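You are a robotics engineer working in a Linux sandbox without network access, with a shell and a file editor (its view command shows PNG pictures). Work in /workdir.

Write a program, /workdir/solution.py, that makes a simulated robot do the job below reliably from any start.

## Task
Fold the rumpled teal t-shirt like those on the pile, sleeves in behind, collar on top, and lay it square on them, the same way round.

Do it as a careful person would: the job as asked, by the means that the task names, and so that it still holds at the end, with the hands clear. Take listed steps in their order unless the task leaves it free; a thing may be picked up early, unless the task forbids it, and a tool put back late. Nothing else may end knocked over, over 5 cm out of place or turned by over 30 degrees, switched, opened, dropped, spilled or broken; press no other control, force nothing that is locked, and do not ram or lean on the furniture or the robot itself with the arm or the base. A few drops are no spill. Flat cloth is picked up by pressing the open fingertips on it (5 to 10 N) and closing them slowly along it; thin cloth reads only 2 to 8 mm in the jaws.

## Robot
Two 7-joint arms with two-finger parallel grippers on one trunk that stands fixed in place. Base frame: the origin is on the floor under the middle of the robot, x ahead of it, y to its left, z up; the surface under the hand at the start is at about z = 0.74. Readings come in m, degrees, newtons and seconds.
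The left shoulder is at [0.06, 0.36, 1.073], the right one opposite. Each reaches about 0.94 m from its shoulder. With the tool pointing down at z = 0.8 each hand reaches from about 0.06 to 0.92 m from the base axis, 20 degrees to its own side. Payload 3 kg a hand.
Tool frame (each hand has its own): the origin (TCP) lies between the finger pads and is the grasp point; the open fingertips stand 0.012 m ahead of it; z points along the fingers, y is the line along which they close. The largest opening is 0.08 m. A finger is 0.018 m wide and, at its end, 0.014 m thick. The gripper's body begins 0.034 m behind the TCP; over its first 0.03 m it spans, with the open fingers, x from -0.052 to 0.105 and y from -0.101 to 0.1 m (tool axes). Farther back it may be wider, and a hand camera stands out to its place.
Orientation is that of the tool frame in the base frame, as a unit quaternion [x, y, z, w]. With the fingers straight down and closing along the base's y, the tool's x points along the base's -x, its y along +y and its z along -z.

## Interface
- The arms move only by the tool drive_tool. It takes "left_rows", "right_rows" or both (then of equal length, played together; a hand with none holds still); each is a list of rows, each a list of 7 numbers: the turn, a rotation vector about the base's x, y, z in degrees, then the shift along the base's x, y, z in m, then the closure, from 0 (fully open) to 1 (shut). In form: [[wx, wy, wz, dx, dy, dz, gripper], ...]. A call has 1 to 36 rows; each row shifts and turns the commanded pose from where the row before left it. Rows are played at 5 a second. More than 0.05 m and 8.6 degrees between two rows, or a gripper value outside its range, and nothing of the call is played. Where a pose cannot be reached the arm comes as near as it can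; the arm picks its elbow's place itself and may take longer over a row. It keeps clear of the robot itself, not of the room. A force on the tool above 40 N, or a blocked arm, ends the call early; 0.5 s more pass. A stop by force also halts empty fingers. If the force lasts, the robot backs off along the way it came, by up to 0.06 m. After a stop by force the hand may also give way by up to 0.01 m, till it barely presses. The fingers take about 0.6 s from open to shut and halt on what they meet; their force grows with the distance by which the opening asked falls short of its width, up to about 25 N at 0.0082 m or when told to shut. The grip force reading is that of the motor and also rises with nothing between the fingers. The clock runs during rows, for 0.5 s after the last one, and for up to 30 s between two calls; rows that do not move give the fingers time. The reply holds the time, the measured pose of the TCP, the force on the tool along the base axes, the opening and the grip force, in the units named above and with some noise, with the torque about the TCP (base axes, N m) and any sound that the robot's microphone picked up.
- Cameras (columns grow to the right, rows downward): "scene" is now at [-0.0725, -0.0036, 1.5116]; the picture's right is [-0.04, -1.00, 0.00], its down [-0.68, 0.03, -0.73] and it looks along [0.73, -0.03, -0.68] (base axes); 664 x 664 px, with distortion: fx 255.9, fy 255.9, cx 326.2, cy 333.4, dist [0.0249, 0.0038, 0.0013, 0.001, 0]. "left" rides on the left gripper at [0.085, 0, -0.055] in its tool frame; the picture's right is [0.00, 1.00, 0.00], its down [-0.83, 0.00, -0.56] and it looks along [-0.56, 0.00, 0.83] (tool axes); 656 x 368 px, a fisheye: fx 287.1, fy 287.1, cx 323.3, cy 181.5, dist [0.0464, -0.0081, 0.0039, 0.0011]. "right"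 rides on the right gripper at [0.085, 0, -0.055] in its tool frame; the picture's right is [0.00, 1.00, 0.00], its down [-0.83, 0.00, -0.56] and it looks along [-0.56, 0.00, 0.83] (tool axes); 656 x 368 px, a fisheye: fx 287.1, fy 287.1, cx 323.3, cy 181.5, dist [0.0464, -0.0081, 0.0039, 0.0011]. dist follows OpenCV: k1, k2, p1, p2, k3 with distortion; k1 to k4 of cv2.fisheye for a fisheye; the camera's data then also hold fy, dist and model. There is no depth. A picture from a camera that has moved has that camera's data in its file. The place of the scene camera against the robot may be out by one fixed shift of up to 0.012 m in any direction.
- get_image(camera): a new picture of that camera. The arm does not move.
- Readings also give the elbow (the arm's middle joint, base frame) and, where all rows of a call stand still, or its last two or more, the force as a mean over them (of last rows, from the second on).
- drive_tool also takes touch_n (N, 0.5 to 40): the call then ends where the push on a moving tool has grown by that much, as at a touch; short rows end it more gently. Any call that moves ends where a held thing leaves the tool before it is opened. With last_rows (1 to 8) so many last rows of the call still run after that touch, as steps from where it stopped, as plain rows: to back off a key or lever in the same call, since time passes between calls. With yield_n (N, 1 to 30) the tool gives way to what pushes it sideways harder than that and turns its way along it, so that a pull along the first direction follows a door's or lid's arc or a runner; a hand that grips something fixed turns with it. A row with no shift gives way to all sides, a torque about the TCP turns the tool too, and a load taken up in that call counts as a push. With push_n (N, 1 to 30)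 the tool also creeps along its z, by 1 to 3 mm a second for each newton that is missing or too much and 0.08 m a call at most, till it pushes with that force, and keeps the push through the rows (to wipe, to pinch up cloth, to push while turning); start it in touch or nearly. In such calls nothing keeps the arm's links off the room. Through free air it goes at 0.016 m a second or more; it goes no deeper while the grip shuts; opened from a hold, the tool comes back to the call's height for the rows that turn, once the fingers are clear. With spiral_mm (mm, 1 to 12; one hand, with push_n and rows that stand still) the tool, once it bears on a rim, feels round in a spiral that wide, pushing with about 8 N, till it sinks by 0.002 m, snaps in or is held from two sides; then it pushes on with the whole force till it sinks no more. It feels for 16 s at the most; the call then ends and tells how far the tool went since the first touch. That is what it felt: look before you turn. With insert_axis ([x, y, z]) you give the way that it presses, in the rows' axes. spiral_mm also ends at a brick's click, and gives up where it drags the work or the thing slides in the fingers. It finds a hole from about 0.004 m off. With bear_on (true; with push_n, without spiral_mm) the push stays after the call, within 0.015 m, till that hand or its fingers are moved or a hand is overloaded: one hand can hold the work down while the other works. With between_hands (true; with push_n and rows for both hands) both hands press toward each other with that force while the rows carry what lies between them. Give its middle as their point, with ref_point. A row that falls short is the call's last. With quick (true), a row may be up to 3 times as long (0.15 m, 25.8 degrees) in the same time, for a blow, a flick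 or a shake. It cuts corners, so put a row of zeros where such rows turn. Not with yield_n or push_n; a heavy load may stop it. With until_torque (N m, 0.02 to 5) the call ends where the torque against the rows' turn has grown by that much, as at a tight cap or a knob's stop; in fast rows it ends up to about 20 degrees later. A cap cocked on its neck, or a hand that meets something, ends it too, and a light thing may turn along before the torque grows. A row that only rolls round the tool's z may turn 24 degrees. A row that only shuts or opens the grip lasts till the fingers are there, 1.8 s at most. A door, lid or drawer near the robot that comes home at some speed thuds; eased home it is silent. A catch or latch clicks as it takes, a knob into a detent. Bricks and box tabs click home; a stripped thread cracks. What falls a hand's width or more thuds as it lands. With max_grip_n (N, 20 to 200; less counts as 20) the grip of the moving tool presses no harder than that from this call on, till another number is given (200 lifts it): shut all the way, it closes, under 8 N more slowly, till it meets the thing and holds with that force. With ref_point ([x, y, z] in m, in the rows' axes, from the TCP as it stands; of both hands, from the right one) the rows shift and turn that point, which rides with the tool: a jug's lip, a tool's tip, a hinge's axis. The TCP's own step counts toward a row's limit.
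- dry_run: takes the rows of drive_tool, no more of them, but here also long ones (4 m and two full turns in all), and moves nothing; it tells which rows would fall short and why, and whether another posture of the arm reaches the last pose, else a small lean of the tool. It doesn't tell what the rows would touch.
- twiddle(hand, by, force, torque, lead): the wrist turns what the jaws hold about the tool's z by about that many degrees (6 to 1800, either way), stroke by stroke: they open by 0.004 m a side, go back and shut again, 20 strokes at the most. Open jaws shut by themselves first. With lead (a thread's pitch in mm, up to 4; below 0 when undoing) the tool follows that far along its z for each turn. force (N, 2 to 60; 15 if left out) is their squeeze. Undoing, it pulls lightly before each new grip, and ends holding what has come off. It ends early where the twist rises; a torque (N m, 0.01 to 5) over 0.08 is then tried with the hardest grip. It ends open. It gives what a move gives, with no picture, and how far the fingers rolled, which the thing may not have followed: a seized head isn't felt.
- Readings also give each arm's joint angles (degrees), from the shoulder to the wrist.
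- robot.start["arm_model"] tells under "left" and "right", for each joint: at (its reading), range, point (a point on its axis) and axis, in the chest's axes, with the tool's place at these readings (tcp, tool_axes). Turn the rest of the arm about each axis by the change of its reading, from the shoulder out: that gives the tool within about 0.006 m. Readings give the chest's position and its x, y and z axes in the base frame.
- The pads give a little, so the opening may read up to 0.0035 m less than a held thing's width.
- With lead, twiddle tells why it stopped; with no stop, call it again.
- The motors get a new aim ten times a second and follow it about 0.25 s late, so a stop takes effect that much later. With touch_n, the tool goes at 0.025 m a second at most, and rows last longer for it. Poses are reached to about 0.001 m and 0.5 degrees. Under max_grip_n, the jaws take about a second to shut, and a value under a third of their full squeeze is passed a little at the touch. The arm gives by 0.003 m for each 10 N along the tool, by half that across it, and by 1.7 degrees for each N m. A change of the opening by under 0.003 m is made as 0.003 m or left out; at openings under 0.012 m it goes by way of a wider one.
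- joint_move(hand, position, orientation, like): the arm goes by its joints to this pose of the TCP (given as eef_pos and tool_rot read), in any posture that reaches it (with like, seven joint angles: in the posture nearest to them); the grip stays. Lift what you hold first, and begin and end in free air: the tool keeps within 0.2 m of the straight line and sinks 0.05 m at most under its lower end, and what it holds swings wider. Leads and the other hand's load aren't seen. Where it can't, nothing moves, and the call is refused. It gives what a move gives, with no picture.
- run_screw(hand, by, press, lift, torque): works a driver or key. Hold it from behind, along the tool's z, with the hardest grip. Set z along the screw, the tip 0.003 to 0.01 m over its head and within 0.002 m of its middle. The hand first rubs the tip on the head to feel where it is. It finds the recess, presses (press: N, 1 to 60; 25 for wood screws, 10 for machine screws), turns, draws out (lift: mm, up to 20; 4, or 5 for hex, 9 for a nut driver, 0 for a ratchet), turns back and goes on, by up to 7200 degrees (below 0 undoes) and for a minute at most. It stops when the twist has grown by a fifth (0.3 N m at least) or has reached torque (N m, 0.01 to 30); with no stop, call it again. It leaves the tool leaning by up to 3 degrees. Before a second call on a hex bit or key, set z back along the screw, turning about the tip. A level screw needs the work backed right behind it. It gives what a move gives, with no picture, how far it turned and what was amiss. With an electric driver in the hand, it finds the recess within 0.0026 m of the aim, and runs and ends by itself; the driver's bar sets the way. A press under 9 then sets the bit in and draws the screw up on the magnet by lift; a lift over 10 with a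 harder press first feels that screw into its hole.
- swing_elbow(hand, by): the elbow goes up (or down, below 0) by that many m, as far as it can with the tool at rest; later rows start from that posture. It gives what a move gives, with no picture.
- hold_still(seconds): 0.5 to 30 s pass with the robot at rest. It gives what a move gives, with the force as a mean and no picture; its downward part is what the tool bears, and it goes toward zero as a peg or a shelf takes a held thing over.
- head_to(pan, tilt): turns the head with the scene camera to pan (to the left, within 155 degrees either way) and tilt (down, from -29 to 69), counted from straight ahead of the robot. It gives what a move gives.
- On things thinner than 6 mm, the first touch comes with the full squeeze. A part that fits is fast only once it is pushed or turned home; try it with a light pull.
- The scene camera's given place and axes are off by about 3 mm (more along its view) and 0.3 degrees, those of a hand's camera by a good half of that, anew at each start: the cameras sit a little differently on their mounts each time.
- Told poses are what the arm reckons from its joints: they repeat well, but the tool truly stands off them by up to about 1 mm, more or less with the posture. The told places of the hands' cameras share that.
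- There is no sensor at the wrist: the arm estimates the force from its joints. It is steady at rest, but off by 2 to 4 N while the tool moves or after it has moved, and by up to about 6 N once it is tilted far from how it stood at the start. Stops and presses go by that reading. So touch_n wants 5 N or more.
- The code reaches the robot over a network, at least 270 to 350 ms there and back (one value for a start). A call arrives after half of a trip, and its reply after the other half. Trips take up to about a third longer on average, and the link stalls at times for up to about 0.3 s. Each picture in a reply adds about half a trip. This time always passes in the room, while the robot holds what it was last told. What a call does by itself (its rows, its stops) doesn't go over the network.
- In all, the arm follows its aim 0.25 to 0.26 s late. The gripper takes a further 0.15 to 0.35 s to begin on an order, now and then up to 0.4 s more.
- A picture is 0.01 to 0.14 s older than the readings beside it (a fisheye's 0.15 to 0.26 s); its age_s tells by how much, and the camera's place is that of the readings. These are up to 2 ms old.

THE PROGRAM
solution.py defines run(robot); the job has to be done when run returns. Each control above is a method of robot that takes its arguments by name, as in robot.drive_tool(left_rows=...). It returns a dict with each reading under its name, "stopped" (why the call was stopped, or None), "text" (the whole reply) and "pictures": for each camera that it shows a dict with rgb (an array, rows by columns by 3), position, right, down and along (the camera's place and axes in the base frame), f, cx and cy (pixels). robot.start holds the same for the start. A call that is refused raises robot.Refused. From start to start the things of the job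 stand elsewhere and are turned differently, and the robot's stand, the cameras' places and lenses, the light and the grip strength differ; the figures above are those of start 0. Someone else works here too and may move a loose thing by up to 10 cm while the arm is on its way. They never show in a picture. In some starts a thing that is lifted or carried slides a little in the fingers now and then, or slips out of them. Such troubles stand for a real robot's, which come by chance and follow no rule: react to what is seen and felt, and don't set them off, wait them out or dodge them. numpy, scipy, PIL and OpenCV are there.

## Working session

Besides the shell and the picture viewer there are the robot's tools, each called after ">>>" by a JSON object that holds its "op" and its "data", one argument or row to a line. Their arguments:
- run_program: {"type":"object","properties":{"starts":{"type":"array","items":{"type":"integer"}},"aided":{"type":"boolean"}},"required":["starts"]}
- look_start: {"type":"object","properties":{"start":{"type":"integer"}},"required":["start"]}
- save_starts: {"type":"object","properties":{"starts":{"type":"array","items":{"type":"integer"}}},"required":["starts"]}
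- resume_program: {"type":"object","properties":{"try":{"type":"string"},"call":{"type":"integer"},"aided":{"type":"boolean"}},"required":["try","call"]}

Start 0 reads:
time: 0.0
left_eef_pos: [0.5137, 0.3218, 1.0105]
left_tool_rot: [0.001, 1.0, 0.0, 0.0]
left_ft_force: [0.0, 0.0, 0.0]
left_torque: [0.0, 0.0, 0.0]
left_grip_width: 0.08
left_grasp_force: 0.1
left_joint angles: [0.4, -11.3, 4.3, 140.9, 1.0, 50.4, 3.9]
left_elbow: [0.079, 0.3541, 1.3989]
right_eef_pos: [0.546, -0.1412, 1.0615]
right_tool_rot: [0.0, 1.0, 0.0, -0.001]
right_ft_force: [0.0, 0.0, 0.0]
right_torque: [0.0, 0.0, 0.0]
right_grip_width: 0.08
right_grasp_force: 0.0
right_joint angles: [16.5, -1.9, 7.7, 122.2, 0.3, 59.7, 24.0]
right_elbow: [0.125, -0.3291, 1.392]
chest position: [0.0, -0.0001, 1.0729]
chest axes: [[1.0, 0.0, 0.0], [0.0, 1.0, 0.0], [0.0, 0.0, 1.0]]
head pan, tilt: [-2.3, 43.1]
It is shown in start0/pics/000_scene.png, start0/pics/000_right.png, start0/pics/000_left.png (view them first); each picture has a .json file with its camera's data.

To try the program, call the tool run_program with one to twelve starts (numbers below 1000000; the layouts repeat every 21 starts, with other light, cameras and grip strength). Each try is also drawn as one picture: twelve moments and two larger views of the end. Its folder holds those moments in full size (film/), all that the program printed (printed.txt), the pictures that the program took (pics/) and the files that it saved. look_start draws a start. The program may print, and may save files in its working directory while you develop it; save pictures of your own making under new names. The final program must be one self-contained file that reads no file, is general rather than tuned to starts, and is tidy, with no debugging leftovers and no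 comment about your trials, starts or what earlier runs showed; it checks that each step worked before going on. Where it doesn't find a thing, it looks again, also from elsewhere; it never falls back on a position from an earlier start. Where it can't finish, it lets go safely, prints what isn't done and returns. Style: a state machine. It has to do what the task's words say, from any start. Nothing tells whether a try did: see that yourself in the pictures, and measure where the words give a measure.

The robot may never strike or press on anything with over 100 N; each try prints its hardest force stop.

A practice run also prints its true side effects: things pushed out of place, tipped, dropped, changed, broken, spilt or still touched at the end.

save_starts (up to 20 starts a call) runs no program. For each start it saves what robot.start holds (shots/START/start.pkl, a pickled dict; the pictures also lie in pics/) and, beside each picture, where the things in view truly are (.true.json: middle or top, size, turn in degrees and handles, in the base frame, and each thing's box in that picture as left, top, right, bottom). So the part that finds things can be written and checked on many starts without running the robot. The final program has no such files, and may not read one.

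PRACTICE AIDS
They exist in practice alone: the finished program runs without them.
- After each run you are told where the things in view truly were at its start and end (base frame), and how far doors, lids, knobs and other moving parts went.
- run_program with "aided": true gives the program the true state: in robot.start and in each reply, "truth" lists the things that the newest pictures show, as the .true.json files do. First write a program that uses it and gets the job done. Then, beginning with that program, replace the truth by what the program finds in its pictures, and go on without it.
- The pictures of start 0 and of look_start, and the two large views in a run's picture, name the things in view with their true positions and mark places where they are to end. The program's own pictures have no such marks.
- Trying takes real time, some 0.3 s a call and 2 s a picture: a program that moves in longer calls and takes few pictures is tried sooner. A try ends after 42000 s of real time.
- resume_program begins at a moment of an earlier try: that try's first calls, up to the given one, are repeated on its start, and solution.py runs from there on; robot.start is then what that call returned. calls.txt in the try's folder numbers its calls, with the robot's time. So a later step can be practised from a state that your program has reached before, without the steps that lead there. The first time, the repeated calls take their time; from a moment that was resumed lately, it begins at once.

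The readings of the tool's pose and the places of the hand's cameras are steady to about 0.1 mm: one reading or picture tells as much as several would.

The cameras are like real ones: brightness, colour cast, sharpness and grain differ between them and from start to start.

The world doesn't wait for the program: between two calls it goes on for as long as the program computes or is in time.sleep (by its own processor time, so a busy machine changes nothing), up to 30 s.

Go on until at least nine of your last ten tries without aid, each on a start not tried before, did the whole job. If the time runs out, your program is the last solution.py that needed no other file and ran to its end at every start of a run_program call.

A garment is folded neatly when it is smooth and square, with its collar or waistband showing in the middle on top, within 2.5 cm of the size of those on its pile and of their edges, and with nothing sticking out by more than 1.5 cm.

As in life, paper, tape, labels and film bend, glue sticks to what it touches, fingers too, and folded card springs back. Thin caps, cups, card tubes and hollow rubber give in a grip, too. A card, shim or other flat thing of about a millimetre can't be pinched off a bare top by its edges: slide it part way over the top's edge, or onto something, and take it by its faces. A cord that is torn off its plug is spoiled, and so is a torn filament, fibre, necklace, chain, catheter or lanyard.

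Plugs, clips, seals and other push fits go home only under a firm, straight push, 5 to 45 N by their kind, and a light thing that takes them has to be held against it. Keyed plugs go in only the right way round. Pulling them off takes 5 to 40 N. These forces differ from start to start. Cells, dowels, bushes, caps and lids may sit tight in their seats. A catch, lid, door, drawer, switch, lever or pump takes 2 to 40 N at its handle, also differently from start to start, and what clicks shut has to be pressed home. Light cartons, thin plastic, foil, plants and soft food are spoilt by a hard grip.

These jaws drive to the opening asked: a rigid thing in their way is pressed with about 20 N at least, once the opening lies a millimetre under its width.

```bash
cd /workdir; ls -laR . | head -50; cat start0/pics/*.json; nproc; free -g; python3 -c "import cv2, numpy, scipy; print(cv2.__version__, numpy.__version__, scipy.__version__)"
```

```text
.:
total 16
drwxr-xr-x  4 agent agent 4096 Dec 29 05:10 .
drwxr-xr-x 22 root  root  4096 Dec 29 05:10 ..
drwxr-xr-x  2 agent agent 4096 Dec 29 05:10 pics
drwxr-xr-x  3 agent agent 4096 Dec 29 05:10 start0

./pics:
total 8
drwxr-xr-x 2 agent agent 4096 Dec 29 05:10 .
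drwxr-xr-x 4 agent agent 4096 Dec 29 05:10 ..

./start0:
total 12
drwxr-xr-x 3 agent agent 4096 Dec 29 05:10 .
drwxr-xr-x 4 agent agent 4096 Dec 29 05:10 ..
drwxr-xr-x 2 agent agent 4096 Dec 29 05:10 pics

./start0/pics:
total 1228
drwxr-xr-x 2 agent agent   4096 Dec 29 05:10 .
drwxr-xr-x 3 agent agent   4096 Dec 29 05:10 ..
-rw-r--r-- 1 agent agent    271 Jan  1  1970 000_left.json
-rw-r--r-- 1 agent agent 261593 Jan  1  1970 000_left.png
-rw-r--r-- 1 agent agent    273 Jan  1  1970 000_right.json
-rw-r--r-- 1 agent agent 318878 Jan  1  1970 000_right.png
-rw-r--r-- 1 agent agent    274 Jan  1  1970 000_scene.json
-rw-r--r-- 1 agent agent 652869 Jan  1  1970 000_scene.png
{"position": [0.429, 0.3221, 1.0649], "right": [0.0012, 1.0, 0.0006], "down": [0.8274, -0.0013, 0.5615], "along": [0.5615, -0.0002, -0.8275], "f": 287.1, "cx": 323.3, "cy": 181.5, "fy": 287.1, "dist": [0.0464, -0.0081, 0.0039, 0.0011], "model": "fisheye", "age_s": 0.225}{"position": [0.4609, -0.142, 1.1173], "right": [-0.0004, 1.0, -0.0009], "down": [0.8279, 0.0009, 0.5609], "along": [0.5609, -0.0005, -0.8279], "f": 287.1, "cx": 323.3, "cy": 181.5, "fy": 287.1, "dist": [0.0464, -0.0081, 0.0039, 0.0011], "model": "fisheye", "age_s": 0.206}{"position": [-0.0725, -0.0036, 1.5116], "right": [-0.0397, -0.9992, 0.0], "down": [-0.6823, 0.0271, -0.7305], "along": [0.73, -0.029, -0.6829], "f": 255.9, "cx": 326.2, "cy": 333.4, "fy": 255.9, "dist": [0.0249, 0.0038, 0.0013, 0.001, 0], "model": "radial", "age_s": 0.021}2
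               total        used        free      shared  buff/cache   available
Mem:               3           0           3           0           0           3
Swap:              0           0           0
4.12.0 2.3.5 1.16.1
```

View /workdir/start0/pics/000_scene.png

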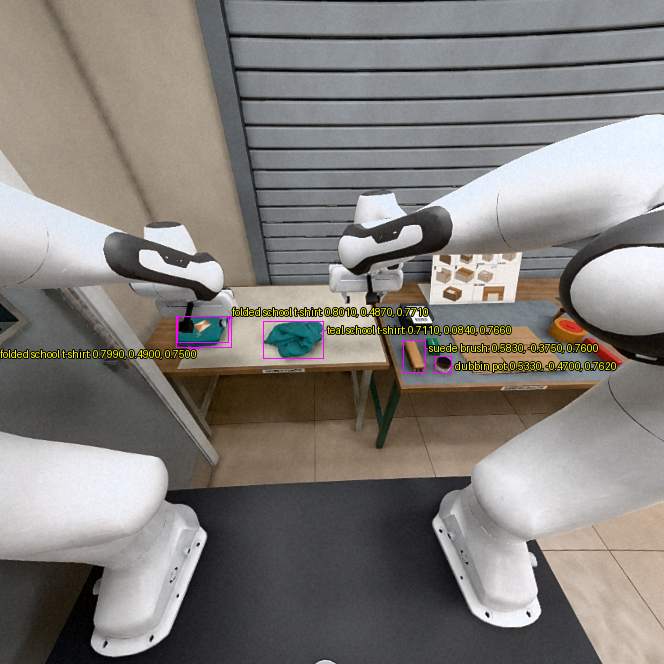

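View /workdir/start0/pics/000_left.png

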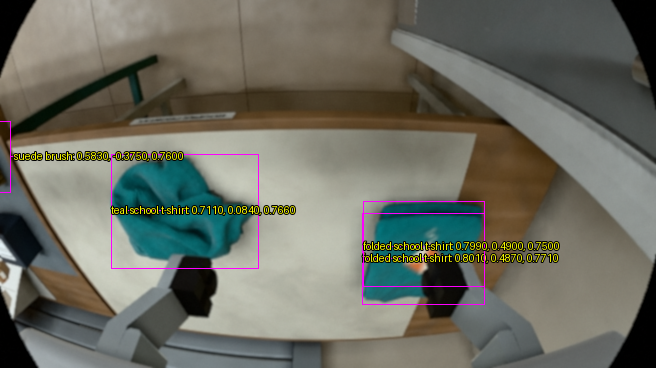

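View /workdir/start0/pics/000_right.png

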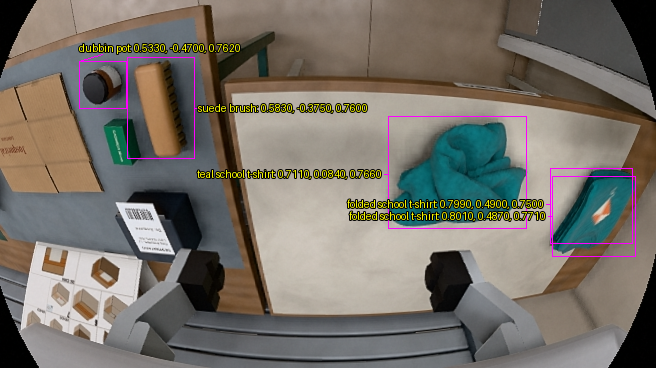

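>>> {"op": "save_starts", "data": {
  "starts": [0,1,2,3,4,5,6,7,8,9,10,11,12,13,14,15,16,17,18,19]
}}

```text
shots/0: start.pkl, pics/000_scene.true.json, pics/000_right.true.json, pics/000_left.true.json
shots/1: start.pkl, pics/000_scene.true.json, pics/000_right.true.json, pics/000_left.true.json
shots/2: start.pkl, pics/000_scene.true.json, pics/000_right.true.json, pics/000_left.true.json
shots/3: start.pkl, pics/000_scene.true.json, pics/000_right.true.json, pics/000_left.true.json
shots/4: start.pkl, pics/000_scene.true.json, pics/000_right.true.json, pics/000_left.true.json
shots/5: start.pkl, pics/000_scene.true.json, pics/000_right.true.json, pics/000_left.true.json
shots/6: start.pkl, pics/000_scene.true.json, pics/000_right.true.json, pics/000_left.true.json
shots/7: start.pkl, pics/000_scene.true.json, pics/000_right.true.json, pics/000_left.true.json
shots/8: start.pkl, pics/000_scene.true.json, pics/000_right.true.json, pics/000_left.true.json
shots/9: start.pkl, pics/000_scene.true.json, pics/000_right.true.json, pics/000_left.true.json
shots/10: start.pkl, pics/000_scene.true.json, pics/000_right.true.json, pics/000_left.true.json
shots/11: start.pkl, pics/000_scene.true.json, pics/000_right.true.json, pics/000_left.true.json
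shots/12: start.pkl, pics/000_scene.true.json, pics/000_right.true.json, pics/000_left.true.json
shots/13: start.pkl, pics/000_scene.true.json, pics/000_right.true.json, pics/000_left.true.json
shots/14: start.pkl, pics/000_scene.true.json, pics/000_right.true.json, pics/000_left.true.json
shots/15: start.pkl, pics/000_scene.true.json, pics/000_right.true.json, pics/000_left.true.json
shots/16: start.pkl, pics/000_scene.true.json, pics/000_right.true.json, pics/000_left.true.json
shots/17: start.pkl, pics/000_scene.true.json, pics/000_right.true.json, pics/000_left.true.json
shots/18: start.pkl, pics/000_scene.true.json, pics/000_right.true.json, pics/000_left.true.json
shots/19: start.pkl, pics/000_scene.true.json, pics/000_right.true.json, pics/000_left.true.json
```

>>> {"op": "save_starts", "data": {
  "starts": [20,21,22,42]
}}

```text
shots/20: start.pkl, pics/000_scene.true.json, pics/000_right.true.json, pics/000_left.true.json
shots/21: start.pkl, pics/000_scene.true.json, pics/000_right.true.json, pics/000_left.true.json
shots/22: start.pkl, pics/000_scene.true.json, pics/000_right.true.json, pics/000_left.true.json
shots/42: start.pkl, pics/000_scene.true.json, pics/000_right.true.json, pics/000_left.true.json
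```

```bash
cd /workdir; ls -R shots/0; cat shots/0/pics/*scene.true.json; echo; python3 -c "
import pickle
d=pickle.load(open('shots/0/start.pkl','rb'))
for k,v in d.items():
    if k=='pictures':
        for c,p in v.items(): print(c,{a:(b if a!='rgb' else b.shape) for a,b in p.items()})
    else: print(k,':',v)
"
```

```text
shots/0:
pics
start.pkl

shots/0/pics:
000_left.json
000_left.png
000_left.true.json
000_right.json
000_right.png
000_right.true.json
000_scene.json
000_scene.png
000_scene.true.json
{"time_s": 0.0, "things": [{"name": "teal school t-shirt", "centre": [0.711, 0.084, 0.766], "corners": [[0.635, 0.018, 0.771], [0.792, -0.024, 0.747], [0.764, 0.185, 0.748], [0.608, 0.139, 0.745]], "top_z": 0.813, "own_corners": [[0.727, 0.074, 0.741], [0.704, 0.137, 0.741], [0.689, 0.176, 0.745], [0.763, 0.0, 0.741]], "lies_open": 0.24, "neck": [0.731, 0.197, 0.741], "box": [263, 321, 323, 358]}, {"name": "suede brush", "centre": [0.583, -0.375, 0.76], "size": [0.136, 0.042, 0.04], "yaw": 0.0, "tilt": 0, "foot_top_z": [0.74, 0.78], "box": [403, 340, 425, 372]}, {"name": "folded school t-shirt", "centre": [0.801, 0.487, 0.771], "size": [0.189, 0.229, 0.021], "yaw": -89.0, "tilt": 0, "foot_top_z": [0.761, 0.782], "box": [177, 316, 228, 342]}, {"name": "folded school t-shirt", "centre": [0.799, 0.49, 0.75], "size": [0.189, 0.229, 0.021], "yaw": -91.0, "tilt": 0, "foot_top_z": [0.738, 0.762], "box": [176, 316, 231, 347]}, {"name": "dubbin pot", "centre": [0.533, -0.47, 0.762], "size": [0.05, 0.048, 0.044], "yaw": -80.0, "tilt": 0, "foot_top_z": [0.74, 0.784], "box": [435, 356, 451, 373]}]}
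stopped : None
text : time: 0.0
left_eef_pos: [0.5137, 0.3218, 1.0105]
left_tool_rot: [0.001, 1.0, 0.0, 0.0]
left_ft_force: [0.0, 0.0, 0.0]
left_torque: [0.0, 0.0, 0.0]
left_grip_width: 0.08
left_grasp_force: 0.1
left_joint angles: [0.4, -11.3, 4.3, 140.9, 1.0, 50.4, 3.9]
left_elbow: [0.079, 0.3541, 1.3989]
right_eef_pos: [0.546, -0.1412, 1.0615]
right_tool_rot: [0.0, 1.0, 0.0, -0.001]
right_ft_force: [0.0, 0.0, 0.0]
right_torque: [0.0, 0.0, 0.0]
right_grip_width: 0.08
right_grasp_force: 0.0
right_joint angles: [16.5, -1.9, 7.7, 122.2, 0.3, 59.7, 24.0]
right_elbow: [0.125, -0.3291, 1.392]
chest position: [0.0, -0.0001, 1.0729]
chest axes: [[1.0, 0.0, 0.0], [0.0, 1.0, 0.0], [0.0, 0.0, 1.0]]
head pan, tilt: [-2.3, 43.1]
time : 0.0
left_eef_pos : [0.5137, 0.3218, 1.0105]
left_tool_rot : [0.001, 1.0, 0.0, 0.0]
left_ft_force : [0.0, 0.0, 0.0]
left_torque : [0.0, 0.0, 0.0]
left_grip_width : 0.08
left_grasp_force : 0.1
left_joint angles : [0.4, -11.3, 4.3, 140.9, 1.0, 50.4, 3.9]
left_elbow : [0.079, 0.3541, 1.3989]
right_eef_pos : [0.546, -0.1412, 1.0615]
right_tool_rot : [0.0, 1.0, 0.0, -0.001]
right_ft_force : [0.0, 0.0, 0.0]
right_torque : [0.0, 0.0, 0.0]
right_grip_width : 0.08
right_grasp_force : 0.0
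right_joint angles : [16.5, -1.9, 7.7, 122.2, 0.3, 59.7, 24.0]
right_elbow : [0.125, -0.3291, 1.392]
chest position : [0.0, -0.0001, 1.0729]
chest axes : [[1.0, 0.0, 0.0], [0.0, 1.0, 0.0], [0.0, 0.0, 1.0]]
head pan, tilt : [-2.3, 43.1]
scene {'position': array([-0.0725, -0.0036,  1.5116]), 'right': array([-0.0397, -0.9992,  0.    ]), 'down': array([-0.6823,  0.0271, -0.7305]), 'along': array([ 0.73  , -0.029 , -0.6829]), 'f': 255.9, 'cx': 326.2, 'cy': 333.4, 'fy': 255.9, 'dist': array([0.0249, 0.0038, 0.0013, 0.001 , 0.    ]), 'model': 'radial', 'age_s': 0.021, 'rgb': (664, 664, 3)}
right {'position': array([ 0.4609, -0.142 ,  1.1173]), 'right': array([-4.e-04,  1.e+00, -9.e-04]), 'down': array([0.8279, 0.0009, 0.5609]), 'along': array([ 5.609e-01, -5.000e-04, -8.279e-01]), 'f': 287.1, 'cx': 323.3, 'cy': 181.5, 'fy': 287.1, 'dist': array([ 0.0464, -0.0081,  0.0039,  0.0011]), 'model': 'fisheye', 'age_s': 0.206, 'rgb': (368, 656, 3)}
left {'position': array([0.429 , 0.3221, 1.0649]), 'right': array([1.2e-03, 1.0e+00, 6.0e-04]), 'down': array([ 0.8274, -0.0013,  0.5615]), 'along': array([ 5.615e-01, -2.000e-04, -8.275e-01]), 'f': 287.1, 'cx': 323.3, 'cy': 181.5, 'fy': 287.1, 'dist': array([ 0.0464, -0.0081,  0.0039,  0.0011]), 'model': 'fisheye', 'age_s': 0.225, 'rgb': (368, 656, 3)}
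arm_model : {'left': {'at': [0.45, -11.3, 4.3, 140.93, 1.05, 50.38, 3.92], 'range': [[-164.0, 164.0], [-99.0, 99.0], [-164.0, 164.0], [6.0, 174.0], [-164.0, 164.0], [-33.0, 179.0], [-209.0, 119.0]], 'point': [[0.06, 0.36, 0.0], [0.06, 0.36, 0.0], [-0.0019, 0.3605, 0.3099], [0.0787, 0.3537, 0.326], [0.426, 0.328, 0.1444], [0.426, 0.328, 0.1444], [0.5138, 0.322, 0.0374]], 'axis': [[0.0, 0.0, -1.0], [0.0078, 1.0, 0.0], [0.1959, -0.0015, -0.9806], [0.0813, 0.9966, 0.0147], [-0.768, 0.0532, 0.6382], [0.0697, 0.9976, 0.0006], [0.0006, -0.0007, 1.0]], 'slides': [False, False, False, False, False, False, False], 'tcp': [0.5137, 0.322, -0.0626], 'tool_axes': [[-1.0, 0.0013, 0.0006], [0.0013, 1.0, 0.0007], [-0.0006, 0.0007, -1.0]]}, 'right': {'at': [16.47, -1.87, 7.71, 122.22, 0.29, 59.71, 24.0], 'range': [[-164.0, 164.0], [-99.0, 99.0], [-164.0, 164.0], [6.0, 174.0], [-164.0, 164.0], [-33.0, 179.0], [-209.0, 119.0]], 'point': [[0.06, -0.36, 0.0], [0.06, -0.36, 0.0], [0.0501, -0.3629, 0.3158], [0.1253, -0.3291, 0.3185], [0.4658, -0.1769, 0.1956], [0.4658, -0.1769, 0.1956], [0.5461, -0.1411, 0.0885]], 'axis': [[0.0, 0.0, 1.0], [-0.2835, 0.959, 0.0], [-0.0313, -0.0093, 0.9995], [-0.4096, 0.9123, -0.0044], [0.788, 0.3514, -0.5055], [-0.4072, 0.9133, 0.0], [-0.0012, -0.0005, -1.0]], 'slides': [False, False, False, False, False, False, False], 'tcp': [0.546, -0.1411, -0.0115], 'tool_axes': [[-1.0, -0.0005, 0.0012], [-0.0005, 1.0, -0.0005], [-0.0012, -0.0005, -1.0]]}}
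```

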